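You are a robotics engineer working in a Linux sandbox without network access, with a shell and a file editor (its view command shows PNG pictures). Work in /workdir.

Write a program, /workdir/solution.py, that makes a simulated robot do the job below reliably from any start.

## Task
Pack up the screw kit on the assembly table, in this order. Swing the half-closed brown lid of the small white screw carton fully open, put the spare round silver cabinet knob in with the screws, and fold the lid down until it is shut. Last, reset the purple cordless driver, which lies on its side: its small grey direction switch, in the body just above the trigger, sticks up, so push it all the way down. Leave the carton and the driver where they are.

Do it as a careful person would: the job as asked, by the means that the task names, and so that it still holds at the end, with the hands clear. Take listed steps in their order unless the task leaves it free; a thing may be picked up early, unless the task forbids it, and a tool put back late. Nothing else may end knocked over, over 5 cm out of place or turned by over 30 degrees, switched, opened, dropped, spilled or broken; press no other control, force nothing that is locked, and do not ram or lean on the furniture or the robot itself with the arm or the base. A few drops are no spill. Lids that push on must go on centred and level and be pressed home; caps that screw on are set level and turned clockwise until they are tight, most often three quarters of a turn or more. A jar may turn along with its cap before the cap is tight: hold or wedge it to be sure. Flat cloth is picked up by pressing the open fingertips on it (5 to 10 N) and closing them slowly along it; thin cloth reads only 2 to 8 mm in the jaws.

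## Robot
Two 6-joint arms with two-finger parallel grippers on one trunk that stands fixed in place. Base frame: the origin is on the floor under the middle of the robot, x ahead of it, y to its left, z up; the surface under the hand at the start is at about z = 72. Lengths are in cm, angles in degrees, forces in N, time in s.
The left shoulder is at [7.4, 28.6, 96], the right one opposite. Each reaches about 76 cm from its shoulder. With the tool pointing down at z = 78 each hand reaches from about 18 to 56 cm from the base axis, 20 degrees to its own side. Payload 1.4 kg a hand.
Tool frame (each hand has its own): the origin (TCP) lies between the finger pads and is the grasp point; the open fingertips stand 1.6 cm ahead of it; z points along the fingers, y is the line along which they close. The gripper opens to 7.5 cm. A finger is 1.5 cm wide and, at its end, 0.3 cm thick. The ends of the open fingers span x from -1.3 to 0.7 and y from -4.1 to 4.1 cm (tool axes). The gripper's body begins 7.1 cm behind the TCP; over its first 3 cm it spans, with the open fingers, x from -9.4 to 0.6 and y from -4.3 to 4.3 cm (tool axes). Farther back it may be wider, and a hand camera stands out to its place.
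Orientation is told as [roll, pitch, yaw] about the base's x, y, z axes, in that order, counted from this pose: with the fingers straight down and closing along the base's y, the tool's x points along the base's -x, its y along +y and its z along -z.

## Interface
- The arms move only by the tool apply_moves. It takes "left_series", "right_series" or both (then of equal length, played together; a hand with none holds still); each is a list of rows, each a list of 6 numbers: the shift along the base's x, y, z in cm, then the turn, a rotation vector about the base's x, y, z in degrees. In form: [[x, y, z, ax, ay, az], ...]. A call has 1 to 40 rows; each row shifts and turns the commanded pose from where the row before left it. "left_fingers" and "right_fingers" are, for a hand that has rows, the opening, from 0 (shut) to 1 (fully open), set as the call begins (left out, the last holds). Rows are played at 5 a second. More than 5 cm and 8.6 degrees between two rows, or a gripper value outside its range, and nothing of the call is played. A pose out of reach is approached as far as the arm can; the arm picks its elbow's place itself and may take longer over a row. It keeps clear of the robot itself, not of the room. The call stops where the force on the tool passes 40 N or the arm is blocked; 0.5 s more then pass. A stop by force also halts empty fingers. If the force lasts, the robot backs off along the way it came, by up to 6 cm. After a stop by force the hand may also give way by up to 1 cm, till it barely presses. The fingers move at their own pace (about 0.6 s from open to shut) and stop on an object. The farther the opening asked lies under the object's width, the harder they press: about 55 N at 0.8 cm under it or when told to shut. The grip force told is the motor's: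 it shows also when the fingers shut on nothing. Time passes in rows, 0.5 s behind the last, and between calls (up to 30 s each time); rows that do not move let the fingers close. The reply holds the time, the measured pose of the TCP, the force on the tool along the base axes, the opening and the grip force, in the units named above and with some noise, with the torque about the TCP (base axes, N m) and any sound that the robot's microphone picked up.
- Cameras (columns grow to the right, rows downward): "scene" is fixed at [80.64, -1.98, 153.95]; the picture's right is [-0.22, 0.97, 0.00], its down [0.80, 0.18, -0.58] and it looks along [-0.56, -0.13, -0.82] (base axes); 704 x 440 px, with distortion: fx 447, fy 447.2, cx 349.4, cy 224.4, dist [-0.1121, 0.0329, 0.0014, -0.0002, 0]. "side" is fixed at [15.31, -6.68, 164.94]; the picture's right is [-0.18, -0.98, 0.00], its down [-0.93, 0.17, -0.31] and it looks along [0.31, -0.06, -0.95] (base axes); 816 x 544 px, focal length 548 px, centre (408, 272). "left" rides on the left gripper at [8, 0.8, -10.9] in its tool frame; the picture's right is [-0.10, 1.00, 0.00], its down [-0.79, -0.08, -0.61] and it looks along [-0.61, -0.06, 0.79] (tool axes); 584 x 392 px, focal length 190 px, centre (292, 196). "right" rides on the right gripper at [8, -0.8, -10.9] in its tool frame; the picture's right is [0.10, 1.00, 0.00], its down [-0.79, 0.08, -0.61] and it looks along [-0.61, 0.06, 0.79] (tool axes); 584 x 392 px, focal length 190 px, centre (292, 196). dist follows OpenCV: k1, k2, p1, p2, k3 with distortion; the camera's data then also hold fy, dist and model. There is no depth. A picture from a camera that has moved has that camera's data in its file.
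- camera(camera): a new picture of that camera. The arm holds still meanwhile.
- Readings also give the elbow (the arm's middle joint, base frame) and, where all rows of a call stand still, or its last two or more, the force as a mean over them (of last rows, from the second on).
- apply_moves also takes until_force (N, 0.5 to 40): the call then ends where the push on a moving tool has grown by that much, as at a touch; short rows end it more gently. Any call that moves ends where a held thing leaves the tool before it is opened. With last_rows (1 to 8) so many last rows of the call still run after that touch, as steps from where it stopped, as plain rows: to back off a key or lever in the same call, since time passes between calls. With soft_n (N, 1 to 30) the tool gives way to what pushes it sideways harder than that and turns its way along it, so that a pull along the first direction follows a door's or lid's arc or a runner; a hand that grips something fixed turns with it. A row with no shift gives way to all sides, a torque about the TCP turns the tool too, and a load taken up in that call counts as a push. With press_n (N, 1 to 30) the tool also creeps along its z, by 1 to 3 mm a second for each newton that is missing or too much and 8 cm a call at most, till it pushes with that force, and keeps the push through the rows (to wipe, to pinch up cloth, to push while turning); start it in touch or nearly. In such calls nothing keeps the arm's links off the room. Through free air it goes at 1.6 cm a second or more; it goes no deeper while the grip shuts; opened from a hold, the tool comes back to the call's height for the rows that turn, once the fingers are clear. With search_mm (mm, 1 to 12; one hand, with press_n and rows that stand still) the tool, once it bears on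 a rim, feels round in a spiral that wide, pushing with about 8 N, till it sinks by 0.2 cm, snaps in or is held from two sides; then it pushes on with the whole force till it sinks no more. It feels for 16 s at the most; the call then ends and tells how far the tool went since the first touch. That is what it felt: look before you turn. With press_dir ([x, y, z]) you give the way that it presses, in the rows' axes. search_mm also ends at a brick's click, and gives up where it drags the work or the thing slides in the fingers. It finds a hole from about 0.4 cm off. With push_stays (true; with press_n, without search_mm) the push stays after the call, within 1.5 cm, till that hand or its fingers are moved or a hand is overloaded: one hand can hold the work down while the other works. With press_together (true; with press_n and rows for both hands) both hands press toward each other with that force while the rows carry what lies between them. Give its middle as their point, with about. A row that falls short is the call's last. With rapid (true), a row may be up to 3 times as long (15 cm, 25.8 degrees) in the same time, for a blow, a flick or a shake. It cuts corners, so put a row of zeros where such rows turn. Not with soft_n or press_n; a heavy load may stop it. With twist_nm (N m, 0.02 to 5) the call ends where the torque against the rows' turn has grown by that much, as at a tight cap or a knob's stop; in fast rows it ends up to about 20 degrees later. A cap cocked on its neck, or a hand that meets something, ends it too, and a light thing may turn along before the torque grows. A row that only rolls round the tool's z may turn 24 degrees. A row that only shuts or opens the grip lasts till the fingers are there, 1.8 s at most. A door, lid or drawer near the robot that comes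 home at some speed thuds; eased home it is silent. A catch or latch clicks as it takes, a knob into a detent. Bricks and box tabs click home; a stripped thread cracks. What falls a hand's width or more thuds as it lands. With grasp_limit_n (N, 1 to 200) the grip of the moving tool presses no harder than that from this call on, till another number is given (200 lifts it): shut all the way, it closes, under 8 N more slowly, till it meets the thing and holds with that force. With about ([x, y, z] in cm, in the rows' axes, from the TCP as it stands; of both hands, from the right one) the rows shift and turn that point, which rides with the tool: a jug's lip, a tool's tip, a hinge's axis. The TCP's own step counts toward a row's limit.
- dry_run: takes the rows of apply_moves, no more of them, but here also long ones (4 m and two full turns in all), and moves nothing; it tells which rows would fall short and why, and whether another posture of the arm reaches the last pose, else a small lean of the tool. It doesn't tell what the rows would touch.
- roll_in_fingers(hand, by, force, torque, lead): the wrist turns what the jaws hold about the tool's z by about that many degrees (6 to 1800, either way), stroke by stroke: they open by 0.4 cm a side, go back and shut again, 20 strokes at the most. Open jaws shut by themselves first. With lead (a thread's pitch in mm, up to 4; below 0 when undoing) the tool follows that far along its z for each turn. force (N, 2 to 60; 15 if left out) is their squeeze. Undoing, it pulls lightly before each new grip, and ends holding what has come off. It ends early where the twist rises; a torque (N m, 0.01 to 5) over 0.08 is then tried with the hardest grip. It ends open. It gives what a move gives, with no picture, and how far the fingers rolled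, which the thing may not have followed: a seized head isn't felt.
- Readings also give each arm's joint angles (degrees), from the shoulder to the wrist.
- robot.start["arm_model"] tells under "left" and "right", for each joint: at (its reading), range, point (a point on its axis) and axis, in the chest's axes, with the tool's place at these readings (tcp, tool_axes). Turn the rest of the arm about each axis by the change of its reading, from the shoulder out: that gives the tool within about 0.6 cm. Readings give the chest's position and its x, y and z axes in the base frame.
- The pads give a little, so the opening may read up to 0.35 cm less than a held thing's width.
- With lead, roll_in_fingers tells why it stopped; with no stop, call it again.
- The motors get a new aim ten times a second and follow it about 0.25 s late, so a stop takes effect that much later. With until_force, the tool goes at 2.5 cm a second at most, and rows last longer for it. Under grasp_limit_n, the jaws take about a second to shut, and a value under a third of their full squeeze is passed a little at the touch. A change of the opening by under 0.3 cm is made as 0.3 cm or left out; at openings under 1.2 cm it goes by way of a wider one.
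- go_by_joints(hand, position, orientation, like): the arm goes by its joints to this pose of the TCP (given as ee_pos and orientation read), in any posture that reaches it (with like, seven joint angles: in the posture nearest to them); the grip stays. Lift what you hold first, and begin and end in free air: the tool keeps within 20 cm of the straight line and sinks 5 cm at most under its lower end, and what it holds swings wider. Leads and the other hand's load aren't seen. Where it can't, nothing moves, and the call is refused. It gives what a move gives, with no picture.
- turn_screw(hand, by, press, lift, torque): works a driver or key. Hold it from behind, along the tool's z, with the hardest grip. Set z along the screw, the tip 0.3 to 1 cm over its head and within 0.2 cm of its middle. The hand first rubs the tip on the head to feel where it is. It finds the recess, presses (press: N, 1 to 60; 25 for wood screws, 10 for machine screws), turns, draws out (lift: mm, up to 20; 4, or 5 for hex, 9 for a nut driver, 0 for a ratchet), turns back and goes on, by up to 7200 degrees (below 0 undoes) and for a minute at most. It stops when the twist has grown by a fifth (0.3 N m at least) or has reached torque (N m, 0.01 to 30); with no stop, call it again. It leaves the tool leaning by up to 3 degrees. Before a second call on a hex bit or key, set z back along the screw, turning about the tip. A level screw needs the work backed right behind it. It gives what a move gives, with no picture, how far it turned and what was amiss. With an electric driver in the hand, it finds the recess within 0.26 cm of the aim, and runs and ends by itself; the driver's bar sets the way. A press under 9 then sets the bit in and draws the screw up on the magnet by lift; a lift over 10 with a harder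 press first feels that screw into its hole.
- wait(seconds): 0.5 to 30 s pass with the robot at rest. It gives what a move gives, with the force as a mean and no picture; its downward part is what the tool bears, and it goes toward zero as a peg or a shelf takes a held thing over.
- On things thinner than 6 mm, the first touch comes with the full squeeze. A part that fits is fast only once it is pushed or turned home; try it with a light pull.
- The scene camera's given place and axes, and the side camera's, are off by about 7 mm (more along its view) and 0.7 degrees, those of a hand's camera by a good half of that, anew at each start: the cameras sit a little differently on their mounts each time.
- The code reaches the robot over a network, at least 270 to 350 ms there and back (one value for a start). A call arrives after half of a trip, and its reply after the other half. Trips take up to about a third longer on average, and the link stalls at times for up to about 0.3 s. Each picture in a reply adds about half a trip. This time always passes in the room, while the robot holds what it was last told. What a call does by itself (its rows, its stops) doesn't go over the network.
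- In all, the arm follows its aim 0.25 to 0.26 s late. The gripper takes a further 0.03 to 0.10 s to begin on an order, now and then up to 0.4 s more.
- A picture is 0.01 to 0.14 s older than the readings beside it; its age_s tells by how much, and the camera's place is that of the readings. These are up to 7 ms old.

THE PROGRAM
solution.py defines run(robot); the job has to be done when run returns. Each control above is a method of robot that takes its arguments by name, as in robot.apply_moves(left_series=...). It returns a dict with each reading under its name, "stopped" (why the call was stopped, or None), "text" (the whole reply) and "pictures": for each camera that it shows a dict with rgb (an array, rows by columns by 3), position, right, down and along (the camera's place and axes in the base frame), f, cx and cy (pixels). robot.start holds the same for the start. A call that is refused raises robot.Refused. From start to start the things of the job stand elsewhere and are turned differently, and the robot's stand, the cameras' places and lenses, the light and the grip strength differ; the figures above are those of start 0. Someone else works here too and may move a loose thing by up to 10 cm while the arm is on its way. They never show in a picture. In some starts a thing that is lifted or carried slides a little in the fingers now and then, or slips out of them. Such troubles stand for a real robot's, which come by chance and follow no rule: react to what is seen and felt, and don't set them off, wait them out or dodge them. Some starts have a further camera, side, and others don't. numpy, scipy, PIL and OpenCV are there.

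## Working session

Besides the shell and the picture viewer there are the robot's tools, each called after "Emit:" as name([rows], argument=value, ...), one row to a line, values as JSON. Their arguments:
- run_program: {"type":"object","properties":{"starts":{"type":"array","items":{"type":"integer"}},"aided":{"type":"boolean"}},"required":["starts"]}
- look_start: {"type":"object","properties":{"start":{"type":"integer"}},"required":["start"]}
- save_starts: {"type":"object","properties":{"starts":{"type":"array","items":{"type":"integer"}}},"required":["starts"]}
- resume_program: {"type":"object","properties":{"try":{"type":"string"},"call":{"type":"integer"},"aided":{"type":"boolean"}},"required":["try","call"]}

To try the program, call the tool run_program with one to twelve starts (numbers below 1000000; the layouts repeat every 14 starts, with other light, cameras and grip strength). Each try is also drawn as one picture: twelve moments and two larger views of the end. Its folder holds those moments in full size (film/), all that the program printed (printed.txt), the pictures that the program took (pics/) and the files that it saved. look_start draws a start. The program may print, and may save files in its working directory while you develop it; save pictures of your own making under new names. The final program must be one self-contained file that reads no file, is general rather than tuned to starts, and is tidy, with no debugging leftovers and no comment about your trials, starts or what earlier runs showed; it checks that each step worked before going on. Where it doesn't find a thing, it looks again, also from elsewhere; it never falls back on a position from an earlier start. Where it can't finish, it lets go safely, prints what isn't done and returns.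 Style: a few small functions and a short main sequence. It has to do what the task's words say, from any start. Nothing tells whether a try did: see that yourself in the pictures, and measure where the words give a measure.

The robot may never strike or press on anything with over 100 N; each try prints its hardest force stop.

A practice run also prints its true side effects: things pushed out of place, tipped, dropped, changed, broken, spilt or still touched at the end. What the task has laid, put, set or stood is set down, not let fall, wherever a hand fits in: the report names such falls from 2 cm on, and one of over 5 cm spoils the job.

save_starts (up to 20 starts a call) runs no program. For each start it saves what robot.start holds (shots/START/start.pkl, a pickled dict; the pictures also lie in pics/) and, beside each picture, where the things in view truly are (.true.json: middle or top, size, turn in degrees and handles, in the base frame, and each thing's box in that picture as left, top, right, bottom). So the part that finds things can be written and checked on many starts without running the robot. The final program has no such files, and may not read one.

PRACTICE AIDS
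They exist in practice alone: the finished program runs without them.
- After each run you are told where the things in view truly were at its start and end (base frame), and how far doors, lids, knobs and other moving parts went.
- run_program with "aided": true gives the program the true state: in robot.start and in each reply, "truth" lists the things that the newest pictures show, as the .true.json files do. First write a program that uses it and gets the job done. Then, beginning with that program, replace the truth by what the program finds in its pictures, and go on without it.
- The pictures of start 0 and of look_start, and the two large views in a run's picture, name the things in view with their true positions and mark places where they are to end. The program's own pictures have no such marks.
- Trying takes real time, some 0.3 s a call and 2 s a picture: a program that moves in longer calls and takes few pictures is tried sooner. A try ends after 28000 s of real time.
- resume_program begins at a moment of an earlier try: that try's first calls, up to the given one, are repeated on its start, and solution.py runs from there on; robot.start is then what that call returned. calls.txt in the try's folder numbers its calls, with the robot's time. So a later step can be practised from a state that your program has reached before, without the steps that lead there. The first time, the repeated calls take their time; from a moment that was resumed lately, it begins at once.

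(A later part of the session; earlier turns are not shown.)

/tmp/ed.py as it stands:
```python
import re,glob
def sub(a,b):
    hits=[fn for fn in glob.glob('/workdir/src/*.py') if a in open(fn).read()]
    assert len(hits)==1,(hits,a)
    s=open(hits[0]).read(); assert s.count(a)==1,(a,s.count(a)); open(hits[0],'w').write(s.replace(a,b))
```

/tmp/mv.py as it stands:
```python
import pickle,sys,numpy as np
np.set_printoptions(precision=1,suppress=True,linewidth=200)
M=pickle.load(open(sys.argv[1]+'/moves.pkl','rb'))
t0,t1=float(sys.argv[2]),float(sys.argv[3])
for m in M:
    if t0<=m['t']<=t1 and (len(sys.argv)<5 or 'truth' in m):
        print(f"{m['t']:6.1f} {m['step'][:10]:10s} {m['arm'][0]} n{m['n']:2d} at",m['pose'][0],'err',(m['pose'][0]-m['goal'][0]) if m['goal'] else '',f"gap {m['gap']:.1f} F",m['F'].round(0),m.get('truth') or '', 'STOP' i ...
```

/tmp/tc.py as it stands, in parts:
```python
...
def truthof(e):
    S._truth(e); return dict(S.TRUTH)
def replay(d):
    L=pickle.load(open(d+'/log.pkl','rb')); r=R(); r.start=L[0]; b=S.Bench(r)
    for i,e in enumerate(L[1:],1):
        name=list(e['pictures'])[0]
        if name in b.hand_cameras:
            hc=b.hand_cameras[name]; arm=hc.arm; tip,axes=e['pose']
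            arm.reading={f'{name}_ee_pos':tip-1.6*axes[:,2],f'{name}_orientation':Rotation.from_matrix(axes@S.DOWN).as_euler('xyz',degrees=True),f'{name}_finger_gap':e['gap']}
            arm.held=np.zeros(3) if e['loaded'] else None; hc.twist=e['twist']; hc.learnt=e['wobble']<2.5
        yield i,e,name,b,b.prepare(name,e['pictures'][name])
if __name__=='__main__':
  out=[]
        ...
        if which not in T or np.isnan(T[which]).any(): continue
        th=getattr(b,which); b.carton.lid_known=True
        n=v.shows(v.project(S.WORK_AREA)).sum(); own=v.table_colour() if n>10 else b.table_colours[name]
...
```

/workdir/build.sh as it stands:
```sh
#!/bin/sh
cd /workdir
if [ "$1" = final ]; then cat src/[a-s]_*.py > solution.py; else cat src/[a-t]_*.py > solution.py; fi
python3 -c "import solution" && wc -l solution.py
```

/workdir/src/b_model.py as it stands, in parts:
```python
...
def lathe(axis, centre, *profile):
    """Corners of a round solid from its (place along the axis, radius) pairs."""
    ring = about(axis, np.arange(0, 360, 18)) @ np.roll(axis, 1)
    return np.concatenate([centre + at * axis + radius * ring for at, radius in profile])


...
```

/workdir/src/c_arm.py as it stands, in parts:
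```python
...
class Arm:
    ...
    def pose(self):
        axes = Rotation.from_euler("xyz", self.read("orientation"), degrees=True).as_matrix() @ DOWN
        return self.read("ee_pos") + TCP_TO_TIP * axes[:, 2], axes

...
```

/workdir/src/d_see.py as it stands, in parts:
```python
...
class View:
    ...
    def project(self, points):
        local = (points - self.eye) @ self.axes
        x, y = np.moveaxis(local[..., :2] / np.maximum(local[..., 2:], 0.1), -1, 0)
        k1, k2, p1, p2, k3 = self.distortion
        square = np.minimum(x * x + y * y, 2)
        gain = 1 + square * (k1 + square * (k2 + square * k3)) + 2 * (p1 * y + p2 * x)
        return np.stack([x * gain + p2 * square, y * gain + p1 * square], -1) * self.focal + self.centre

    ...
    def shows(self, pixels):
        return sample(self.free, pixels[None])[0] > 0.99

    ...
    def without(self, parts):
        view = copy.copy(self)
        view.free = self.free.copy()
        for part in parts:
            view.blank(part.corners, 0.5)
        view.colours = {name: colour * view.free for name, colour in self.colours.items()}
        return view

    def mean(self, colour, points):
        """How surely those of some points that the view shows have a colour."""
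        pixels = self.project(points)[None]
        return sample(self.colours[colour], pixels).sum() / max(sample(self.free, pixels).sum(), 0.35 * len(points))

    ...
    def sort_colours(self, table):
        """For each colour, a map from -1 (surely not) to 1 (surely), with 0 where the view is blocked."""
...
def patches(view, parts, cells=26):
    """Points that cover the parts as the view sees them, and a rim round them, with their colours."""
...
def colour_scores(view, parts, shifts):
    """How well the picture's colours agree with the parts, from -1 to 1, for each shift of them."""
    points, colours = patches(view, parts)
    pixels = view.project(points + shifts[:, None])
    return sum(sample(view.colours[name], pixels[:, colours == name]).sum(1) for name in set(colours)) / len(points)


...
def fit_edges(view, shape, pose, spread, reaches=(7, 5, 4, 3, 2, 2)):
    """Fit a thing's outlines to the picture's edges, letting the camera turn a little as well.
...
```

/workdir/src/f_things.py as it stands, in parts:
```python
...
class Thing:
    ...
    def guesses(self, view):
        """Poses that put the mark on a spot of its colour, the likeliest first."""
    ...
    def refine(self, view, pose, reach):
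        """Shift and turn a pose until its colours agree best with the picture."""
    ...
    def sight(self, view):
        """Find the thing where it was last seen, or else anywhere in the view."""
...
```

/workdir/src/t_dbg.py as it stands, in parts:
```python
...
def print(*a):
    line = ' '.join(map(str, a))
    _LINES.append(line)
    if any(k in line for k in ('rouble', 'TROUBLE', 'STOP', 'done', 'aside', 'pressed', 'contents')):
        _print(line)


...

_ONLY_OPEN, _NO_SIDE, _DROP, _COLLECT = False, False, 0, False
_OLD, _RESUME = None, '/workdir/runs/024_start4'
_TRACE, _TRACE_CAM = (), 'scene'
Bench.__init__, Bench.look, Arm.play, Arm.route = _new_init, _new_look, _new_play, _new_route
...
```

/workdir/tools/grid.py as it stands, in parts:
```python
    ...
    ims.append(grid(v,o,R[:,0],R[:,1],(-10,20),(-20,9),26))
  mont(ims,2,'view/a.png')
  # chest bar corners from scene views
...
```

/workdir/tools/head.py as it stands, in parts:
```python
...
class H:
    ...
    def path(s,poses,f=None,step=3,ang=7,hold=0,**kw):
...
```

Emit:
run_program(starts=[200,201,202,203,204,205,206])

```text
start 200: the program ran to its end; ended at 238 s after 98 calls; force stops 0; side effects: none; picture: runs/030_start200/film.png
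truly, at the start (base frame, cm): carton lid middle [40.6, 1.4, 83.1], turned to 39.8 degrees (shut 0.0, open 170.0); cabinet knob middle [48.4, 13.1, 73.3], turned -68.0 degrees; open screw carton middle [40.2, 0.7, 75.7], turned 61.0 degrees; cordless driver direction switch middle [62.2, -16.0, 75.5], slid to 0.8 (shut 0.0, open 0.8); carcass screw middle [35.8, 1.6, 72.8], turned 68.0 degrees; carcass screw middle [38.0, 1.0, 72.8], turned 63.0 degrees; carcass screw middle [40.7, 2.0, 72.8], turned 59.0 degrees; carcass screw middle [41.6, -1.1, 72.8], turned 67.0 degrees; carcass screw middle [44.5, -0.6, 72.8], turned 68.0 degrees; battery pack middle [59.0, -29.7, 75.7], turned -18.0 degrees; cordless driver middle [63.5, -19.2, 75.2], turned -18.0 degrees; cordless driver trigger middle [64.4, -18.3, 75.1], slid to -0.0 (shut 0.0, open 0.8)
truly, at the end (base frame, cm): carton lid middle [39.6, 0.1, 79.6], turned to -0.0 degrees (shut 0.0, open 170.0); cabinet knob middle [40.3, -0.9, 74.1], turned -42.0 degrees; open screw carton middle [39.8, 0.5, 75.7], turned 61.0 degrees; cordless driver direction switch middle [62.2, -16.0, 74.7], slid to -0.0 (shut 0.0, open 0.8)
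truly, parts that move: carton lid turns from 0 (shut) to 170 (open) degrees: 39.8 at the start, -0 to 169.3 on the way, -0 at the end; cordless driver direction switch slides from 0 (shut) to 8 (open) mm: 8 at the start, -0 to 8 on the way, -0 at the end; cordless driver trigger slides from 0 (shut) to 8 (open) mm: -0 at the start, -0 to -0 on the way, -0 at the end; cordless driver chuck turns from 0 (shut) to 360 (open) degrees: -0 at the start, -0 to -0 on the way, -0 at the end; battery release button turns from 0 (shut) to 10 (open) degrees: -0 at the start, -0 to -0 on the way, -0 at the end
move_knob_aside 10.5
   contents 1.44
   pressed [ 0.34  0.34 -0.01] [ 0. -0. 11.]
All done.

start 201: the program ran to its end; ended at 247 s after 87 calls; force stops 0; side effects: none; picture: runs/030_start201/film.png
truly, at the start (base frame, cm): carton lid middle [45.6, -9.6, 83.1], turned to 39.8 degrees (shut 0.0, open 170.0); cabinet knob middle [57.6, 3.2, 73.3], turned -168.0 degrees; open screw carton middle [45.5, -10.4, 75.7], turned 84.0 degrees; cordless driver direction switch middle [62.2, -16.0, 75.5], slid to 0.8 (shut 0.0, open 0.8); carcass screw middle [41.1, -11.3, 72.8], turned 90.0 degrees; carcass screw middle [43.4, -11.0, 72.8], turned 86.0 degrees; carcass screw middle [47.5, -11.6, 72.8], turned 90.0 degrees; carcass screw middle [45.5, -9.1, 72.8], turned 82.0 degrees; battery pack middle [59.0, -29.8, 75.7], turned -18.0 degrees; cordless driver middle [63.4, -19.2, 75.2], turned -18.0 degrees; cordless driver trigger middle [64.4, -18.4, 75.1], slid to -0.0 (shut 0.0, open 0.8); battery release button middle [64.5, -31.8, 75.7], turned to -0.0 degrees (shut 0.0, open 10.0)
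truly, at the end (base frame, cm): carton lid middle [45.5, -11.5, 79.6], turned to -0.0 degrees (shut 0.0, open 170.0); cabinet knob middle [45.0, -12.5, 73.7], turned 79.0 degrees; open screw carton middle [45.6, -11.0, 75.7], turned 85.0 degrees; cordless driver direction switch middle [62.2, -16.1, 74.7], slid to -0.0 (shut 0.0, open 0.8)
truly, parts that move: carton lid turns from 0 (shut) to 170 (open) degrees: 39.8 at the start, -0 to 170 on the way, -0 at the end; cordless driver direction switch slides from 0 (shut) to 8 (open) mm: 8 at the start, -0 to 8 on the way, -0 at the end; cordless driver trigger slides from 0 (shut) to 8 (open) mm: -0 at the start, -0 to -0 on the way, -0 at the end; battery release button turns from 0 (shut) to 10 (open) degrees: -0 at the start, -0 to -0 on the way, -0 at the end; cordless driver chuck turns from 0 (shut) to 360 (open) degrees: -0 at the start, -0 to -0 on the way, -0 at the end
   contents 1.00
   pressed [ 0.07  0.07 -0.04] [-1. -0. 12.]
All done.

start 202: the program ran to its end; ended at 221 s after 78 calls; force stops 0; side effects: none; picture: runs/030_start202/film.png
truly, at the start (base frame, cm): carton lid middle [41.9, 11.8, 83.1], turned to 39.8 degrees (shut 0.0, open 170.0); cabinet knob middle [63.7, -2.5, 73.3], turned -17.0 degrees; open screw carton middle [41.6, 12.5, 75.7], turned -65.0 degrees; cordless driver direction switch middle [62.2, -16.0, 75.5], slid to 0.8 (shut 0.0, open 0.8); carcass screw middle [39.3, 12.5, 72.8], turned -59.0 degrees; carcass screw middle [42.3, 11.4, 72.8], turned -67.0 degrees; carcass screw middle [43.1, 14.2, 72.8], turned -63.0 degrees; carcass screw middle [44.9, 15.6, 72.8], turned -58.0 degrees
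truly, at the end (base frame, cm): carton lid middle [41.6, 13.0, 79.6], turned to -0.0 degrees (shut 0.0, open 170.0); cabinet knob middle [40.8, 12.2, 74.1], turned -8.0 degrees; open screw carton middle [41.8, 12.6, 75.7], turned -67.0 degrees; cordless driver direction switch middle [62.2, -16.0, 74.7], slid to -0.0 (shut 0.0, open 0.8)
truly, parts that move: carton lid turns from 0 (shut) to 170 (open) degrees: 39.8 at the start, -0 to 170 on the way, -0 at the end; cordless driver direction switch slides from 0 (shut) to 8 (open) mm: 8 at the start, -0 to 8 on the way, -0 at the end; cordless driver trigger slides from 0 (shut) to 8 (open) mm: -0 at the start, -0 to -0 on the way, -0 at the end; cordless driver chuck turns from 0 (shut) to 360 (open) degrees: -0 at the start, -0 to -0 on the way, -0 at the end; battery release button turns from 0 (shut) to 10 (open) degrees: -0 at the start, -0 to -0 on the way, -0 at the end
   contents 1.46
   pressed [-0.01  0.05 -0.08] [ 1.  0. 14.]
All done.

start 203: the program ran to its end; ended at 313 s after 103 calls; force stops 0; side effects: none; picture: runs/030_start203/film.png
truly, at the start (base frame, cm): carton lid middle [42.7, -10.4, 83.1], turned to 39.8 degrees (shut 0.0, open 170.0); cabinet knob middle [55.2, -8.5, 73.3], turned 69.0 degrees; open screw carton middle [43.1, -9.7, 75.7], turned -119.0 degrees; cordless driver direction switch middle [62.2, -21.0, 75.5], slid to 0.8 (shut 0.0, open 0.8); carcass screw middle [38.8, -8.4, 72.8], turned -112.0 degrees; carcass screw middle [42.6, -11.0, 72.8], turned -121.0 degrees; carcass screw middle [41.7, -7.8, 72.8], turned -113.0 degrees; battery pack middle [59.0, -34.8, 75.7], turned -18.0 degrees
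truly, at the end (base frame, cm): carton lid middle [43.8, -9.9, 79.6], turned to -0.0 degrees (shut 0.0, open 170.0); cabinet knob middle [44.9, -11.0, 74.1], turned 72.0 degrees; open screw carton middle [43.6, -10.3, 75.7], turned -123.0 degrees; cordless driver direction switch middle [62.2, -21.1, 74.7], slid to -0.0 (shut 0.0, open 0.8)
truly, parts that move: carton lid turns from 0 (shut) to 170 (open) degrees: 39.8 at the start, -0 to 170 on the way, -0 at the end; cordless driver direction switch slides from 0 (shut) to 8 (open) mm: 8 at the start, -0 to 8 on the way, -0 at the end; cordless driver trigger slides from 0 (shut) to 8 (open) mm: -0 at the start, -0 to -0 on the way, -0 at the end; battery release button turns from 0 (shut) to 10 (open) degrees: -0 at the start, -0 to -0 on the way, -0 at the end; cordless driver chuck turns from 0 (shut) to 360 (open) degrees: -0 at the start, -0 to -0 on the way, -0 at the end
Trouble: the knob does not stay in its place.
   contents 1.34
   pressed [-0.08 -0.01 -0.04] [ 2.  1. 12.]
All done.

start 204: the program ran to its end; ended at 392 s after 150 calls; force stops 0; side effects: none; picture: runs/030_start204/film.png
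truly, at the start (base frame, cm): carton lid middle [37.4, -3.4, 83.1], turned to 39.8 degrees (shut 0.0, open 170.0); cabinet knob middle [60.7, -2.7, 73.3], turned 149.0 degrees; open screw carton middle [37.7, -4.1, 75.7], turned 114.0 degrees; cordless driver direction switch middle [62.2, -16.0, 75.5], slid to 0.8 (shut 0.0, open 0.8); carcass screw middle [34.3, -7.1, 72.8], turned 121.0 degrees; carcass screw middle [36.2, -5.7, 72.8], turned 116.0 degrees; carcass screw middle [37.0, -2.9, 72.8], turned 112.0 degrees; carcass screw middle [41.3, -1.5, 72.8], turned 121.0 degrees; carcass screw middle [40.0, -4.1, 72.8], turned 120.0 degrees; battery pack middle [59.0, -29.7, 75.7], turned -18.0 degrees; cordless driver middle [63.5, -19.2, 75.2], turned -18.0 degrees; cordless driver trigger middle [64.4, -18.3, 75.1], slid to -0.0 (shut 0.0, open 0.8)
truly, at the end (base frame, cm): carton lid middle [38.0, -4.1, 79.6], turned to -0.0 degrees (shut 0.0, open 170.0); cabinet knob middle [37.0, -0.9, 73.7], turned 88.0 degrees; open screw carton middle [37.8, -3.7, 75.7], turned 127.0 degrees; cordless driver direction switch middle [62.2, -16.0, 74.7], slid to -0.0 (shut 0.0, open 0.8)
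truly, parts that move: carton lid turns from 0 (shut) to 170 (open) degrees: 39.8 at the start, -0 to 170 on the way, -0 at the end; cordless driver direction switch slides from 0 (shut) to 8 (open) mm: 8 at the start, -0 to 8 on the way, -0 at the end; cordless driver trigger slides from 0 (shut) to 8 (open) mm: -0 at the start, -0 to -0 on the way, -0 at the end; battery release button turns from 0 (shut) to 10 (open) degrees: -0 at the start, -0 to -0 on the way, -0 at the end; cordless driver chuck turns from 0 (shut) to 360 (open) degrees: -0 at the start, -0 to -0 on the way, -0 at the end
Trouble: the lid does not go all the way.
Trouble: the right hand does not get to its place.
   contents 1.41
   pressed [ 0.07 -0.01 -0.13] [-1. -2. 12.]
All done.

start 205: the program ran to its end; ended at 261 s after 97 calls; force stops 0; side effects: none; picture: runs/030_start205/film.png
truly, at the start (base frame, cm): carton lid middle [55.8, 2.9, 83.1], turned to 39.8 degrees (shut 0.0, open 170.0); cabinet knob middle [66.5, 9.6, 73.3], turned 90.0 degrees; open screw carton middle [55.9, 2.1, 75.7], turned 95.0 degrees; cordless driver direction switch middle [62.2, -16.0, 75.5], slid to 0.8 (shut 0.0, open 0.8); carcass screw middle [51.7, 0.4, 72.8], turned 101.0 degrees; carcass screw middle [53.9, 1.1, 72.8], turned 96.0 degrees; carcass screw middle [55.6, 3.4, 72.8], turned 93.0 degrees; carcass screw middle [58.1, 1.3, 72.8], turned 100.0 degrees; cordless driver middle [63.4, -19.2, 75.2], turned -18.0 degrees; battery pack middle [59.0, -29.8, 75.7], turned -18.0 degrees; cordless driver trigger middle [64.4, -18.4, 75.1], slid to -0.0 (shut 0.0, open 0.8); carcass screw middle [60.2, 3.4, 72.8], turned 102.0 degrees
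truly, at the end (base frame, cm): carton lid middle [55.4, 1.8, 79.6], turned to -0.0 degrees (shut 0.0, open 170.0); cabinet knob middle [56.8, 0.0, 73.7], turned 48.0 degrees; open screw carton middle [55.4, 2.3, 75.7], turned 91.0 degrees; cordless driver direction switch middle [62.2, -16.1, 74.7], slid to -0.0 (shut 0.0, open 0.8)
truly, parts that move: carton lid turns from 0 (shut) to 170 (open) degrees: 39.8 at the start, -0 to 170 on the way, -0 at the end; cordless driver direction switch slides from 0 (shut) to 8 (open) mm: 8 at the start, -0 to 8 on the way, -0 at the end; cordless driver trigger slides from 0 (shut) to 8 (open) mm: -0 at the start, -0 to -0 on the way, -0 at the end; cordless driver chuck turns from 0 (shut) to 360 (open) degrees: -0 at the start, -0 to -0 on the way, -0 at the end; battery release button turns from 0 (shut) to 10 (open) degrees: -0 at the start, -0 to -0 on the way, -0 at the end
move_knob_aside 11.6
   contents 1.46
   pressed [ 0.48  0.46 -0.14] [-0.  0. 12.]
All done.

start 206: the program ran to its end; ended at 251 s after 85 calls; force stops 0; side effects: none; picture: runs/030_start206/film.png
truly, at the start (base frame, cm): carton lid middle [42.3, -6.7, 83.1], turned to 39.8 degrees (shut 0.0, open 170.0); cabinet knob middle [59.6, 13.3, 73.3], turned -138.0 degrees; open screw carton middle [43.1, -6.9, 75.7], turned 168.0 degrees; cordless driver direction switch middle [62.2, -16.0, 75.5], slid to 0.8 (shut 0.0, open 0.8); carcass screw middle [41.8, -6.8, 72.8], turned 166.0 degrees; battery pack middle [59.0, -29.8, 75.7], turned -18.0 degrees
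truly, at the end (base frame, cm): carton lid middle [42.8, -6.8, 79.6], turned to -0.0 degrees (shut 0.0, open 170.0); cabinet knob middle [38.7, -7.9, 74.2], turned -12.0 degrees; open screw carton middle [42.4, -6.7, 75.7], turned 168.0 degrees; cordless driver direction switch middle [62.2, -16.1, 74.7], slid to -0.0 (shut 0.0, open 0.8)
truly, parts that move: carton lid turns from 0 (shut) to 170 (open) degrees: 39.8 at the start, -0 to 170 on the way, -0 at the end; cordless driver direction switch slides from 0 (shut) to 8 (open) mm: 8 at the start, -0 to 8 on the way, -0 at the end; cordless driver trigger slides from 0 (shut) to 8 (open) mm: -0 at the start, -0 to -0 on the way, -0 at the end; battery release button turns from 0 (shut) to 10 (open) degrees: -0 at the start, -0 to -0 on the way, -0 at the end; cordless driver chuck turns from 0 (shut) to 360 (open) degrees: -0 at the start, -0 to -0 on the way, -0 at the end
   contents 1.41
   pressed [ 0.22  0.28 -0.27] [-1.  0. 12.]
All done.
```

```bash
cd /workdir && grep -v "driver" runs/030_start203/debug.txt | cut -c1-130 | head -24; grep -v "driver" runs/030_start204/debug.txt | cut -c1-130 | head -30; python3 /tmp/mv.py runs/030_start204 10 190
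```

```text
cameras ['scene', 'right', 'left', 'side']
  #1 scene carton [ 42.4 -11.7  72.   62.6  39.9] c0.69 e0.89
  #1 scene knob [53.6 -9.7 72.  -3.9 -0. ] c0.73 e0.89
sweep_lid 10.8
  #2 left carton [43.3 -9.  71.3 60.  39.9] c0.88 e0.88
  #3 left carton [ 43.8  -9.7  71.1  59.9 169.5] c0.60 e0.97
pack_knob 46.4
pick_knob 46.4
  #4 right carton [ 43.3  -9.1  72.1  59.8 170. ] c0.78 e0.92
  #5 right knob [55.7 -7.9 71.8 -0.2 -0. ] c0.88 e0.84
  #6 right knob NOT SEEN []
  #7 scene carton [ 42.7 -10.3  72.3  62.5 170. ] c0.49 e0.82
  #7 scene knob [ 60.8 -10.4  71.9  -3.9  -0. ] c0.74 e0.86
  #8 right knob NOT SEEN []
  #9 scene carton [ 42.3 -11.   72.2  62.3 170. ] c0.50 e0.84
  #9 scene knob [ 61.2 -10.5  72.   -3.9  -0. ] c0.74 e0.90
  #10 right knob [63.  -8.6 72.3 -4.2 -0. ] c0.79 e0.87
  #11 right knob [62.8 -8.6 72.4 -3.9 -0. ] c0.79 e0.87
Trouble: the knob does not stay in its place.
let_go 122.3
  #12 scene carton [ 41.9 -11.3  72.2  62.4 169. ] c0.50 e0.85
  #13 right carton [ 43.2  -8.9  71.9  60.  169.3] c0.75 e0.96
pack_knob 143.1
pick_knob 143.1
cameras ['scene', 'right', 'left', 'side']
  #1 scene carton [ 37.8  -4.4  72.2 295.1  40.2] c0.60 e0.90
  #1 scene knob [60.6 -3.  72.  -2.1 -0. ] c0.74 e0.87
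sweep_lid 10.5
  #2 right carton [ 37.7  -4.1  71.7 293.2  40.2] c0.89 e0.83
  #3 right carton [ 37.8  -4.   71.3 296.7 164.8] c0.77 e0.85
sweep_lid 43.9
  #4 right carton [ 37.5  -3.7  71.7 297.1 164.8] c0.82 e0.77
  #5 right carton [ 37.7  -2.3  71.4 298.5 150.6] c0.72 e0.79
sweep_lid 68.0
  #6 right carton [ 37.4  -3.1  71.8 299.3 150.6] c0.81 e0.80
  #7 right carton [ 37.5  -3.4  71.7 301.7 155.3] c0.76 e0.83
Trouble: the lid does not go all the way.
let_go 93.0
  #8 scene carton [ 37.2  -3.5  72.1 304.3 155.4] c0.48 e0.85
  #9 right carton [ 37.2  -3.5  71.7 302.1 156.5] c0.79 e0.96
sweep_lid 109.7
  #10 right carton [ 37.3  -3.4  71.8 302.  156.5] c0.79 e0.91
  #11 right carton [ 37.5  -3.4  72.  304.3 168.6] c0.71 e0.86
pack_knob 134.8
pick_knob 134.8
  #12 right knob [69.  -4.8 71.8  2.1  0. ] c0.79 e0.83
  #13 right knob [68.7 -4.4 71.6  4.5  0. ] c0.55 e0.94
  #14 right carton [ 37.6  -3.5  71.6 304.3 170. ] c0.88 e0.92
set_down 167.9
Trouble: the right hand does not get to its place.
let_go 177.8
set_down 179.5
  #15 scene carton [ 37.1  -3.8  72.1 307.2  53.5] c0.40 e0.80
  #16 right carton [ 38.4  -2.8  72.3 304.  168.8] c0.67 e0.96
  10.5 find       r n19 at [ 10.4 -54.6  98.3] err [ 0.1 -0.   0. ] gap 7.5 F [ 1. -3.  2.]  
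  20.8 sweep_lid  r n26 at [33.8 -4.2 93.9] err [-0.4 -0.2  0. ] gap 7.5 F [-3. -3. -1.]  
  24.6 sweep_lid  r n 6 at [ 40.6 -11.   84.6] err [0.2 0.1 0.1] gap 0.0 F [-5. -1. -0.]  
  26.3 sweep_lid  r n 3 at [ 40.6 -10.5  82.7] err [ 0.4 -0.1  0.1] gap 0.0 F [-3. -1.  2.]  
  32.0 sweep_lid  r n24 at [32.2  7.8 83.1] err [-0.2  0.1  0.2] gap 0.0 F [-4. -4.  2.]  
  33.5 sweep_lid  r n 3 at [32.6  7.9 82. ] err [0.2 0.3 0.3] gap 0.0 F [-1. -2.  1.]  
  35.8 sweep_lid  r n 5 at [32.4  8.1 80.5] err [0.  0.5 0.4] gap 0.0 F [-4. -3.  3.]  
  37.2 sweep_lid  r n 2 at [32.   7.4 80.8] err [-0.5 -0.7 -1.8] gap 0.0 F [ 4.  4. -3.]  
  38.7 sweep_lid  r n 2 at [32.4  7.9 82.4] err [-0.1 -0.3 -0.1] gap 0.0 F [ 0.  1. -1.]  
  40.6 sweep_lid  r n 4 at [32.6  7.6 86.2] err [-0.1  0.3 -0.1] gap 0.0 F [ 0.  1. -2.]  
  43.9 sweep_lid  r n 7 at [32.8 -6.7 90.9] err [0.4 0.  0.7] gap 7.4 F [3. 2. 1.]  
  47.6 sweep_lid  r n 5 at [31.9  0.3 92.1] err [-0.1 -0.   0.2] gap 7.4 F [-3. -3. -1.]  
  51.1 sweep_lid  r n 5 at [30.8  8.8 89.9] err [-0.1  0.1  0.2] gap 0.0 F [-4. -3. -0.]  
  52.8 sweep_lid  r n 3 at [31.   9.3 88.2] err [0.3 0.1 0.4] gap 0.0 F [0. 1. 2.]  
  54.1 sweep_lid  r n 1 at [30.5  9.1 87.3] err [-0.1 -0.2 -0.4] gap 0.0 F [-2. -1.  0.]  
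  56.6 sweep_lid  r n 8 at [31.6  7.6 83.3] err [ 0.2 -0.   0.4] gap 0.0 F [-3. -3.  3.]  
  58.1 sweep_lid  r n 3 at [31.6  7.8 81.6] err [ 0.1  0.1 -0.1] gap 0.0 F [3. 1. 0.]  
  60.4 sweep_lid  r n 5 at [31.3  8.2 80. ] err [-0.2  0.6  0.2] gap 0.0 F [-1. -1.  2.]  
  61.9 sweep_lid  r n 2 at [30.8  7.6 80.3] err [-0.5 -0.6 -1.7] gap 0.0 F [ 0. -0. -2.]  
  63.3 sweep_lid  r n 2 at [31.3  8.  81.9] err [-0.  -0.2 -0. ] gap 0.0 F [ 4.  3. -1.]  
  65.2 sweep_lid  r n 4 at [31.5  7.4 85.8] err [-0.1  0.  -0. ] gap 0.0 F [-0.  1. -3.]  
  68.0 sweep_lid  r n 6 at [34.5 -7.7 90.2] err [0.4 0.3 0.6] gap 7.5 F [3. 1. 1.]  
  72.3 sweep_lid  r n 8 at [34.7 -3.  93.3] err [-0.2 -0.1  0.5] gap 7.5 F [-3. -2. -1.]  
  76.7 sweep_lid  r n10 at [31.9  7.  91.7] err [ 0.4 -0.1 -0. ] gap 0.0 F [ 0. -0. -0.]  
  78.4 sweep_lid  r n 3 at [31.1  7.5 89.9] err [-0.  -0.2 -0. ] gap 0.0 F [ 1. -0.  2.]  
  81.3 sweep_lid  r n10 at [30.9  8.3 83.4] err [0.  0.2 0.5] gap 0.0 F [ 0. -0.  2.]  
  82.8 sweep_lid  r n 3 at [30.8  8.3 81.8] err [-0.   0.2  0. ] gap 0.0 F [-1.  0.  2.]  
  85.3 sweep_lid  r n 6 at [30.8  8.5 80. ] err [-0.1  0.4  0.5] gap 0.0 F [ 0. -0.  2.]  
  86.8 sweep_lid  r n 2 at [30.3  7.9 80.2] err [-0.6 -0.6 -1.8] gap 0.0 F [ 0.  0. -2.]  
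  88.3 sweep_lid  r n 2 at [30.9  8.3 81.9] err [ 0.1 -0.2 -0.1] gap 0.0 F [-1. -2. -2.]  
  90.2 sweep_lid  r n 4 at [31.3  7.9 85.6] err [ 0.1  0.3 -0.1] gap 0.0 F [-0.  1. -3.]  
  93.0 sweep_lid  r n 6 at [34.2 -7.3 90.1] err [0.3 0.1 0.4] gap 7.5 F [ 3.  2. -0.]  
 100.6 let_go     r n26 at [ 10.6 -54.5  98.2] err [ 0.3  0.1 -0.1] gap 7.5 F [ 0. -1. -3.]  
 109.7 find       r n32 at [29.7  2.7 93.6] err [-0.4 -0.2  0.7] gap 7.5 F [-1. -3. -0.]  
 114.0 sweep_lid  r n 6 at [31.   0.5 92.5] err [-0.1  0.2 -0.4] gap 7.5 F [4. 6. 2.]  
 117.5 sweep_lid  r n 5 at [30.4  7.2 91.5] err [ 0.1 -0.2  0.5] gap 0.0 F [0. 1. 2.]  
 119.2 sweep_lid  r n 3 at [30.5  7.9 89.6] err [ 0.4 -0.1  0.5] gap 0.0 F [-1. -2.  0.]  
 120.5 sweep_lid  r n 1 at [30.   8.1 88.9] err [-0.1  0.1 -0.2] gap 0.0 F [ 1. -0.  1.]  
 123.2 sweep_lid  r n 9 at [30.3  7.6 83.1] err [0.  0.  0.1] gap 0.0 F [-2. -2.  1.]  
 124.7 sweep_lid  r n 3 at [30.4  7.7 81.7] err [ 0.1  0.1 -0.1] gap 0.0 F [2. 1. 2.]  
 126.8 sweep_lid  r n 4 at [30.3  8.  81. ] err [-0.   0.4  0.8] gap 0.0 F [-0.  0.  2.]  
 128.4 sweep_lid  r n 2 at [29.7  7.5 81.3] err [-0.6 -0.5 -1.7] gap 0.0 F [ 1.  0. -2.]  
 129.9 sweep_lid  r n 2 at [30.4  7.9 83.1] err [ 0.1 -0.1  0.1] gap 0.0 F [ 4.  3. -1.]  
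 131.8 sweep_lid  r n 4 at [30.5  7.3 86.7] err [-0.1  0.  -0.3] gap 0.0 F [-2. -1. -1.]  
 134.8 sweep_lid  r n 7 at [34.  -7.8 90.3] err [ 0.3 -0.   0.6] gap 7.5 F [ 4.  1. -1.]  
 143.2 pick_knob  r n27 at [59.4 -2.4 79.1] err [0.2 0.1 0.9] gap 5.2 F [-3. -3.  2.]  
 150.2 pick_knob  r n20 at [65.  -5.4 75.3] err [-0.7 -0.1 -1.7] gap 5.2 F [ 4.  2. -2.]  
 153.4 pick_knob  r n 3 at [67.7 -4.4 76.8] err [0.3 0.3 1.6] gap 5.2 F [-7. -2.  2.]  
 154.9 pick_knob  r n 2 at [67.5 -4.8 75.3] err [ 0.1 -0.1  0.2] gap 5.2 F [-4. -3.  3.]  
 156.6 pick_knob  r n 3 at [69.3 -4.4 73.4] err [ 0.  -0.  -0.1] gap 5.2 F [-9. -4.  2.]  
 159.7 pick_knob  r n 0 at [69.5 -4.3 73.7] err  gap 1.7 F [-8. -3.  2.]  
 161.9 pick_knob  r n 7 at [64.7 -5.5 75.5] err [-0.7 -0.5 -2.2] gap 1.7 F [10.  4. -3.]  
 167.9 pack_knob  r n21 at [38.3 -1.9 85.7] err [0.6 0.3 1.6] gap 1.7 F [-0.  0.  1.]  
 170.6 set_down   r n 1 at [37.6 -2.1 83.6] err [-0.2  0.2 -0.1] gap 1.7 F [-0.  1.  2.]  
 172.8 set_down   r n 6 at [37.9 -2.4 79.4] err [ 0.1 -0.1  0.2] gap 1.7 F [-0.  1.  1.]  
 174.9 set_down   r n 5 at [37.9 -2.4 75.6] err [ 0.1 -0.1 -0.1] gap 1.7 F [-1. -1.  2.]  
 176.3 set_down   r n 2 at [38.4 -1.9 75.2] err [0.6 0.4 1.1] gap 1.7 F [-4. -3.  5.]  
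 177.8 set_down   r n 2 at [38.6 -1.7 75.2] err [0.8 0.6 1. ] gap 1.7 F [-2. -1.  9.]  
 179.5 let_go     r n 4 at [36.8 -3.1 78. ] err [-1.8 -1.4 -3.1] gap 1.7 F [-1.  0. -2.]  
 187.3 set_down   r n31 at [65.7 -4.2 77.7] err [0.  0.7 0.8] gap 1.7 F [-5. -1.  1.]  
 188.7 set_down   r n 2 at [66.  -4.9 77.3] err [0.3 0.1 0.4] gap 1.7 F [0. 1. 2.]  
 190.0 set_down   r n 1 at [65.6 -5.1 76.7] err [-0.1 -0.2 -0.1] gap 1.7 F [-4. -2.  2.]  
```

View /workdir/runs/030_start204/film.png

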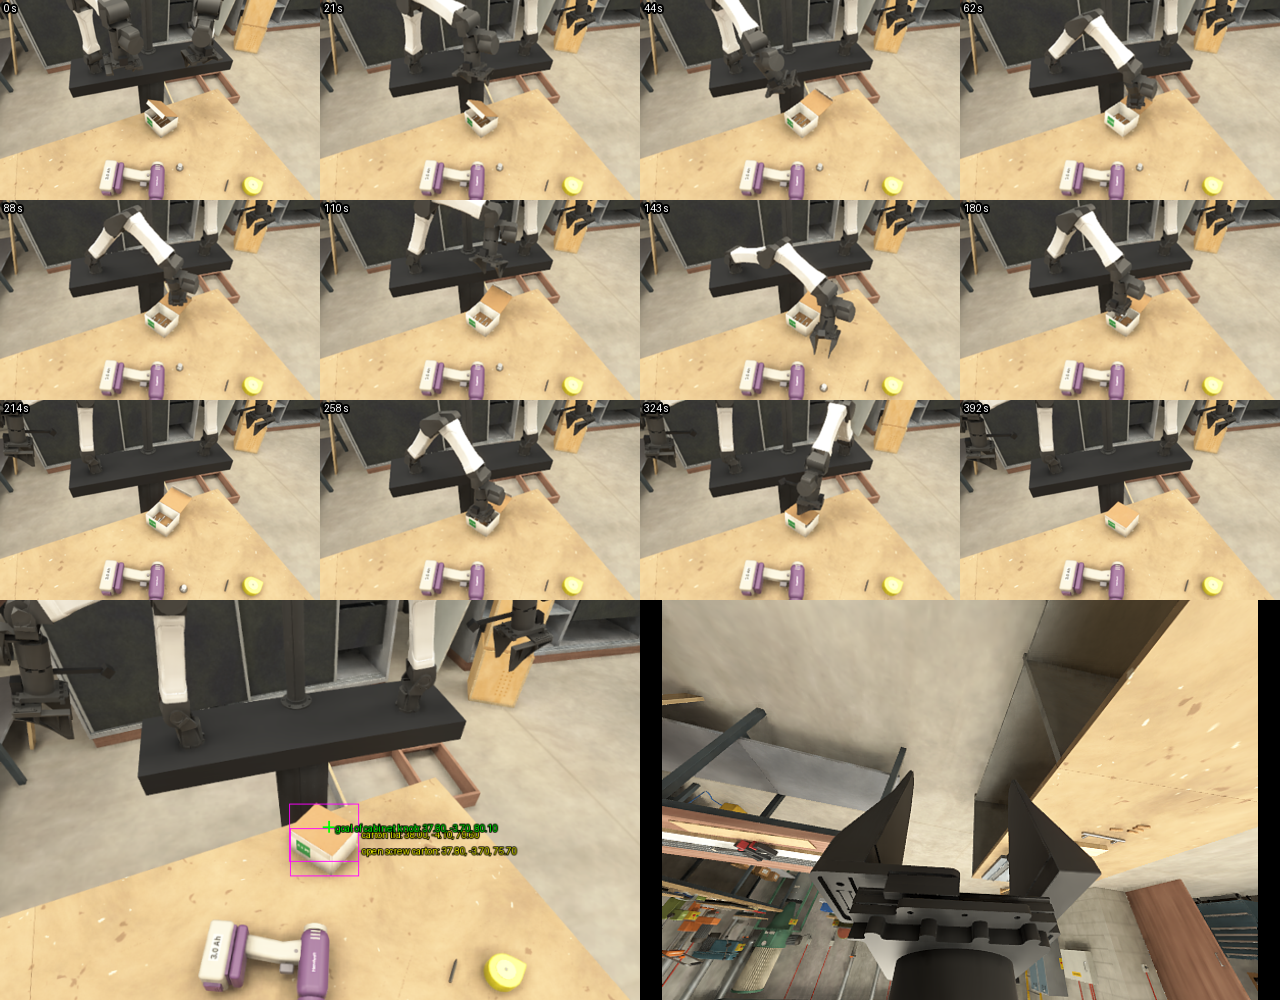

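```bash
cd /workdir && python3 - <<'E'
import sys; sys.path.insert(0,'/tmp')
from ed import *
sub("= False, False, 0, False","= True, False, 0, False")
sub("_TRACE, _TRACE_CAM = (), 'scene'","_TRACE, _TRACE_CAM = ('sweep_lid',), 'scene'")
E
./build.sh
```

```text
1523 solution.py
```

Emit:
run_program(starts=[204], aided=true)

```text
start 204: the program ran to its end; ended at 113 s after 69 calls; force stops 0; side effects: none; picture: runs/031_start204/film.png
truly, at the start (base frame, cm): carton lid middle [37.4, -3.4, 83.1], turned to 39.8 degrees (shut 0.0, open 170.0); cabinet knob middle [60.7, -2.7, 73.3], turned 149.0 degrees; open screw carton middle [37.7, -4.1, 75.7], turned 114.0 degrees; cordless driver direction switch middle [62.2, -16.0, 75.5], slid to 0.8 (shut 0.0, open 0.8); carcass screw middle [34.3, -7.1, 72.8], turned 121.0 degrees; carcass screw middle [36.2, -5.7, 72.8], turned 116.0 degrees; carcass screw middle [37.0, -2.9, 72.8], turned 112.0 degrees; carcass screw middle [41.3, -1.5, 72.8], turned 121.0 degrees; carcass screw middle [40.0, -4.1, 72.8], turned 120.0 degrees; battery pack middle [59.0, -29.7, 75.7], turned -18.0 degrees; cordless driver middle [63.5, -19.2, 75.2], turned -18.0 degrees; cordless driver trigger middle [64.4, -18.3, 75.1], slid to -0.0 (shut 0.0, open 0.8)
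truly, at the end (base frame, cm): carton lid middle [32.7, 5.2, 80.6], turned to 170.0 degrees (shut 0.0, open 170.0); cabinet knob middle [60.7, -2.7, 73.3], turned 149.0 degrees; open screw carton middle [37.8, -3.9, 75.7], turned 119.0 degrees; cordless driver direction switch middle [62.2, -16.0, 75.5], slid to 0.8 (shut 0.0, open 0.8); carcass screw middle [34.8, -7.5, 72.8], turned 129.0 degrees; carcass screw middle [36.5, -5.9, 72.8], turned 122.0 degrees; carcass screw middle [37.0, -2.9, 72.8], turned 117.0 degrees; carcass screw middle [40.2, -3.8, 72.8], turned 124.0 degrees; carcass screw middle [41.4, -1.1, 72.8], turned 124.0 degrees; cordless driver middle [63.5, -19.2, 75.2], turned -18.0 degrees; cordless driver trigger middle [64.4, -18.3, 75.1], slid to -0.0 (shut 0.0, open 0.8); battery pack middle [59.0, -29.7, 75.7], turned -18.0 degrees; battery release button middle [64.5, -31.7, 75.7], turned to -0.0 degrees (shut 0.0, open 10.0)
truly, parts that move: carton lid turns from 0 (shut) to 170 (open) degrees: 39.8 at the start, 39.8 to 170 on the way, 170 at the end; cordless driver direction switch slides from 0 (shut) to 8 (open) mm: 8 at the start, 8 to 8 on the way, 8 at the end; cordless driver trigger slides from 0 (shut) to 8 (open) mm: -0 at the start, -0 to -0 on the way, -0 at the end; battery release button turns from 0 (shut) to 10 (open) degrees: -0 at the start, -0 to -0 on the way, -0 at the end; cordless driver chuck turns from 0 (shut) to 360 (open) degrees: -0 at the start, -0 to -0 on the way, -0 at the end
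```

```bash
cd /workdir && python3 /tmp/mv.py runs/031_start204 0 200 t; grep carton runs/031_start204/debug.txt
```

```text
  24.5 sweep_lid  r n 6 at [ 40.5 -11.1  84.4] err [0. 0. 0.] gap 0.0 F [-3.  0.  1.] ([37.7, -4.1, 75.7], 114.0, 0, 39.8) 
  26.7 sweep_lid  r n 3 at [ 40.5 -10.7  82.5] err [ 0.3 -0.2  0. ] gap 0.0 F [-4. -1.  1.] ([37.7, -4.1, 75.7], 114.0, 0, 39.8) 
  33.1 sweep_lid  r n24 at [32.2  7.7 83.1] err [-0.2  0.2  0.3] gap 0.0 F [-3. -4.  0.] ([37.3, -3.6, 75.7], 113.0, 0, 157.9) 
  35.2 sweep_lid  r n 3 at [32.6  7.9 81.8] err [0.2 0.3 0.2] gap 0.0 F [1. 0. 2.] ([37.3, -3.6, 75.7], 113.0, 0, 167.0) 
  38.0 sweep_lid  r n 5 at [32.4  7.9 80.3] err [0.  0.3 0.3] gap 0.0 F [-1. -1.  2.] ([37.5, -3.8, 76.4], 114.0, 8, 170.0) 
  40.1 sweep_lid  r n 2 at [31.9  7.3 80.7] err [-0.5 -0.6 -1.6] gap 0.0 F [-1. -0. -2.] ([37.6, -4.0, 76.3], 117.0, 6, 170.0) 
  42.1 sweep_lid  r n 2 at [32.6  7.8 82.4] err [ 0.2 -0.1  0. ] gap 0.0 F [ 2.  2. -1.] ([37.8, -4.3, 75.7], 117.0, 0, 170.0) 
  44.6 sweep_lid  r n 4 at [32.6  7.3 86.1] err [-0.2  0.1 -0.1] gap 0.0 F [-1. -0. -2.] ([37.8, -4.3, 75.7], 117.0, 0, 170.0) 
  48.1 sweep_lid  r n 7 at [32.8 -6.7 90.8] err [0.4 0.1 0.7] gap 7.4 F [ 2.  2. -0.] ([37.8, -4.3, 75.7], 117.0, 0, 170.0) 
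  52.8 sweep_lid  r n 6 at [34.9 -4.4 91.8] err [-0.1 -0.   0.2] gap 7.4 F [-3. -3. -2.] ([37.8, -4.3, 75.7], 117.0, 0, 170.0) 
  58.0 sweep_lid  r n10 at [31.3  8.5 89. ] err [ 0.  -0.3  0. ] gap 0.0 F [-3. -3. -0.] ([37.8, -4.3, 75.7], 117.0, 0, 170.0) 
  60.2 sweep_lid  r n 3 at [31.2  9.8 87.7] err [0.2 0.3 0.5] gap 0.0 F [ 0. -2.  1.] ([37.8, -4.3, 75.7], 117.0, 0, 170.0) 
  62.0 sweep_lid  r n 1 at [30.8  9.5 87.1] err [-0.1  0.  -0.1] gap 0.0 F [-1. -2.  1.] ([37.8, -4.3, 75.7], 117.0, 0, 170.0) 
  65.1 sweep_lid  r n 8 at [31.7  7.6 82.3] err [-0.  -0.2 -0. ] gap 0.0 F [-3. -3.  2.] ([37.8, -4.3, 75.7], 117.0, 0, 170.0) 
  67.1 sweep_lid  r n 3 at [31.6  8.  81.2] err [-0.1  0.2  0.1] gap 0.0 F [-3. -3.  0.] ([37.7, -4.2, 76.0], 117.0, 3, 170.0) 
  70.1 sweep_lid  r n 6 at [32.   8.4 79.6] err [0.3 0.6 0.3] gap 0.0 F [0. 0. 2.] ([37.5, -4.2, 76.8], 114.0, 13, 170.0) 
  72.2 sweep_lid  r n 2 at [31.4  7.7 79.7] err [-0.7 -0.7 -1.9] gap 0.0 F [-0. -0. -2.] ([37.8, -4.4, 76.8], 118.0, 13, 170.0) 
  74.4 sweep_lid  r n 3 at [32.1  8.3 81.7] err [ 0.  -0.1  0.1] gap 0.0 F [-1. -1. -2.] ([37.9, -4.7, 75.8], 117.0, 1, 170.0) 
  77.0 sweep_lid  r n 4 at [32.3  7.6 85.4] err [-0.1 -0.  -0.2] gap 0.0 F [ 1.  1. -2.] ([37.3, -3.6, 75.7], 117.0, 0, 150.0) 
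  80.5 sweep_lid  r n 7 at [32.6 -6.2 90.3] err [0.4 0.3 0.7] gap 7.5 F [3. 2. 0.] ([37.2, -3.1, 75.7], 115.0, 0, 147.9) 
  90.5 sweep_lid  r n12 at [32.7  7.2 91.8] err [ 0.4 -0.1  0.1] gap 0.0 F [-2. -2. -0.] ([37.2, -3.1, 75.7], 115.0, 0, 147.9) 
  92.7 sweep_lid  r n 3 at [31.8  8.  89.9] err [-0.2  0.1  0. ] gap 0.0 F [1. 1. 2.] ([37.2, -3.1, 75.7], 115.0, 0, 147.9) 
  96.2 sweep_lid  r n10 at [31.8  8.5 83.3] err [-0.   0.1  0.4] gap 0.0 F [ 0. -1.  1.] ([37.2, -3.1, 75.7], 115.0, 0, 157.6) 
  98.2 sweep_lid  r n 3 at [31.9  8.6 81.7] err [ 0.1  0.2 -0. ] gap 0.0 F [1. 1. 2.] ([37.2, -3.1, 75.7], 115.0, 0, 168.5) 
 101.2 sweep_lid  r n 6 at [31.8  8.8 80. ] err [-0.1  0.4  0.5] gap 0.0 F [ 0. -0.  2.] ([37.3, -3.1, 76.6], 116.0, 11, 170.0) 
 103.3 sweep_lid  r n 2 at [31.2  8.2 80.2] err [-0.5 -0.6 -1.8] gap 0.0 F [ 1.  1. -2.] ([37.5, -3.3, 76.5], 120.0, 10, 170.0) 
 105.3 sweep_lid  r n 2 at [31.7  8.5 81.8] err [-0.1 -0.3 -0.2] gap 0.0 F [ 1.  1. -2.] ([37.8, -3.9, 75.7], 119.0, 0, 170.0) 
 107.8 sweep_lid  r n 4 at [32.2  8.2 85.5] err [ 0.2  0.3 -0.1] gap 0.0 F [-0.  1. -2.] ([37.8, -3.9, 75.7], 119.0, 0, 170.0) 
 111.4 sweep_lid  r n 7 at [32.4 -5.9 90.9] err [0.3 0.1 0.7] gap 7.5 F [3. 3. 0.] ([37.8, -3.9, 75.7], 119.0, 0, 170.0) 
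  #1 scene carton [ 37.8  -4.4  72.2 295.1  40.2] c0.60 e0.90 err [ 0.1 -0.3  0.2  1.1  0.4]
  #2 right carton [ 37.7  -4.2  71.6 293.3  40.2] c0.90 e0.82 err [-0.  -0.1 -0.4 -0.7  0.4]
  #3 right carton [ 37.8  -4.1  71.3 295.4 165.1] c0.74 e0.87 err [ 0.   0.2 -0.7 -1.6 -4.9]
  #4 right carton [ 37.6  -3.8  71.2 296.  165.1] c0.78 e0.88 err [-0.2  0.5 -0.8 -1.  -4.9]
  #5 right carton [ 37.9  -2.5  71.2 293.6 150.8] c0.76 e0.80 err [ 0.7  0.6 -0.8 -1.4  2.9]
  #6 right carton [ 37.4  -3.3  71.8 294.7 150.8] c0.84 e0.83 err [ 0.2 -0.2 -0.2 -0.3  2.9]
  #7 right carton [ 38.   -3.7  72.  299.3 170. ] c0.77 e0.87 err [0.2 0.2 0.  0.3 0. ]
```

```bash
cd /workdir && cat > /tmp/la.py <<'E'
import sys; sys.path.insert(0,'/tmp')
from tc import *
from multiprocessing import Pool
def job(d):
    out=[]
    for i,e,name,b,v in replay(d):
        if name not in b.hand_cameras or e['lid_known'] or e['known']['carton'] is None: continue
        T=truthof(e)
        if 'carton' not in T or np.isnan(T['carton']).any(): continue
        v.sort_colours(b.table_colours[name]); c=b.carton; c.pose=e['known']['carton'].copy(); c.lid_known=False; prior=c.pose.copy()
        s=c.sight(v)
        if s: out.append((d[5:],i,T['carton'][4],prior[4],s.pose[4],s.colour,s.edges,s.pose[2]-72))
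    return out
if __name__=='__main__':
    ds=[d for d in sorted(glob.glob('runs/01[6-9]_*')+glob.glob('runs/02[0-5]*')+glob.glob('runs/031*')) if glob.glob(d+'/log.pkl')]
    with Pool(2) as p: R=sum(p.map(job,ds,1),[])
    for nm,f in (('open',lambda t:t>160),('shut',lambda t:t<8),('mid',lambda t:8<=t<=160)):
        E=np.array([r[4]-r[2] for r in R if f(r[2])]); print(nm,len(E),np.sort(E).round(1))
    for r in R:
        if abs(r[4]-r[2])>3: print(r[:2],np.array(r[2:]))
E
OMP_NUM_THREADS=1 python3 /tmp/la.py
```

```text
open 49 [-4.9 -3.1 -1.8 -1.7 -1.7 -1.7 -1.6 -1.6 -1.6 -1.4 -1.4 -1.4 -1.4 -1.3 -1.3 -1.1 -1.1 -1.1 -1.1 -1.  -1.  -1.  -1.  -0.9 -0.9 -0.9 -0.8 -0.7 -0.7 -0.6 -0.6 -0.6 -0.6 -0.4 -0.4 -0.2 -0.   0.   0.1
  0.2  0.3  0.3  0.4  0.6  0.9  1.1  1.4  1.6  3. ]
shut 19 [-1.8 -1.5 -1.5 -1.5 -1.4 -1.4 -1.4 -1.4 -1.4 -1.3 -1.3 -1.3 -1.2 -1.1 -1.1 -0.5  0.2  0.3  2.6]
mid 24 [-0.8 -0.6 -0.5 -0.5 -0.2 -0.1 -0.1  0.   0.   0.4  1.4  2.3  2.4  2.6  2.8  2.8  2.8  2.9  2.9  3.1  3.2  3.5  3.6  3.7]
('016_start100', 3) [170.   170.   166.94   0.61   0.77  -0.48]
('016_start100', 8) [120.9  130.   124.58   0.81   0.86   0.12]
('016_start101', 10) [118.5  130.   121.73   0.78   0.87  -0.35]
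('017_start105', 9) [119.1  130.   122.23   0.73   0.91  -0.52]
('022_start100', 14) [121.9  130.   125.42   0.85   0.88   0.05]
('024_start5', 16) [122.9  130.   126.47   0.77   0.89   0.15]
('031_start204', 3) [170.   170.   165.14   0.74   0.87  -0.74]
```

```bash
cd /workdir && cat > /tmp/kv.py <<'E'
import sys; sys.path.insert(0,'/tmp')
from tc import *
tiles=[]
for a in sys.argv[1:]:
    d,idx=a.split(':'); idx=list(map(int,idx.split(',')))
    for i,e,name,b,v in replay(d):
        if i>max(idx): break
        if i not in idx: continue
        v.sort_colours(b.table_colours[name])
        for th in b.things: th.pose=e['known'][th.name]
        v2=v.without(b.carton.parts+b.driver.parts); k=b.knob
        img=(v.rgb*(0.4+0.6*v2.free[...,None])).astype(np.uint8)
        for p in ([k.pose,k.refine(v2,k.pose,3.0)] if k.pose is not None else [])+[k.refine(v2,p,0.9) for p in k.guesses(v2)]:
            pose,vv,edges=S.fit_edges(v2,k.shape,p,[2,2,0.6,5,0.001],k.reaches); parts=k.shape(pose)
            shown=vv.shows(vv.project(S.patches(vv,parts)[0])).mean(); col=S.colour_scores(vv,parts,np.zeros((1,3)))[0]/max(shown,0.4)
            print(i,pose.round(1),np.array([shown,col,edges,vv.mean('table',pose[:3]+S.lathe(S.Z,0,(1,3),(1,4),(1,5)))]))
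            cv2.circle(img,vv.project(pose[:3]+S.Z).astype(int).tolist(),3,(255,0,0),1)
        tiles.append(cv2.resize(img,(584,392)))
cv2.imwrite('view/a.png',np.hstack(tiles)[...,::-1])
E
python3 /tmp/kv.py runs/030_start203:8,10
```

```text
8 [ 60.8 -10.1  71.9  -4.   -0. ] [1.   0.31 0.39 0.56]
8 [63.5 -8.5 72.2 -2.1  0. ] [1.   0.75 0.82 0.55]
8 [63.5 -8.5 72.2 -4.   0. ] [1.   0.75 0.82 0.55]
8 [ 62.8  -9.3  71.6 209.6 107. ] [1.   0.55 0.52 0.46]
8 [ 62.6 -12.6  72.1 122.9 107. ] [0.84 0.47 0.52 0.32]
10 [ 61.3 -10.8  72.1  -4.   -0. ] [ 1.   -0.25  0.26  0.45]
10 [63.  -8.6 72.3 -4.2 -0. ] [1.   0.79 0.87 0.97]
10 [63.  -8.6 72.3  3.8 -0. ] [1.   0.79 0.8  0.97]
10 [ 58.4 -14.7  71.9 208.8 107. ] [0.53 0.39 0.58 0.75]
10 [ 55.9 -28.2  71.9 123.7 107. ] [0.67 0.35 0.39 0.83]
```

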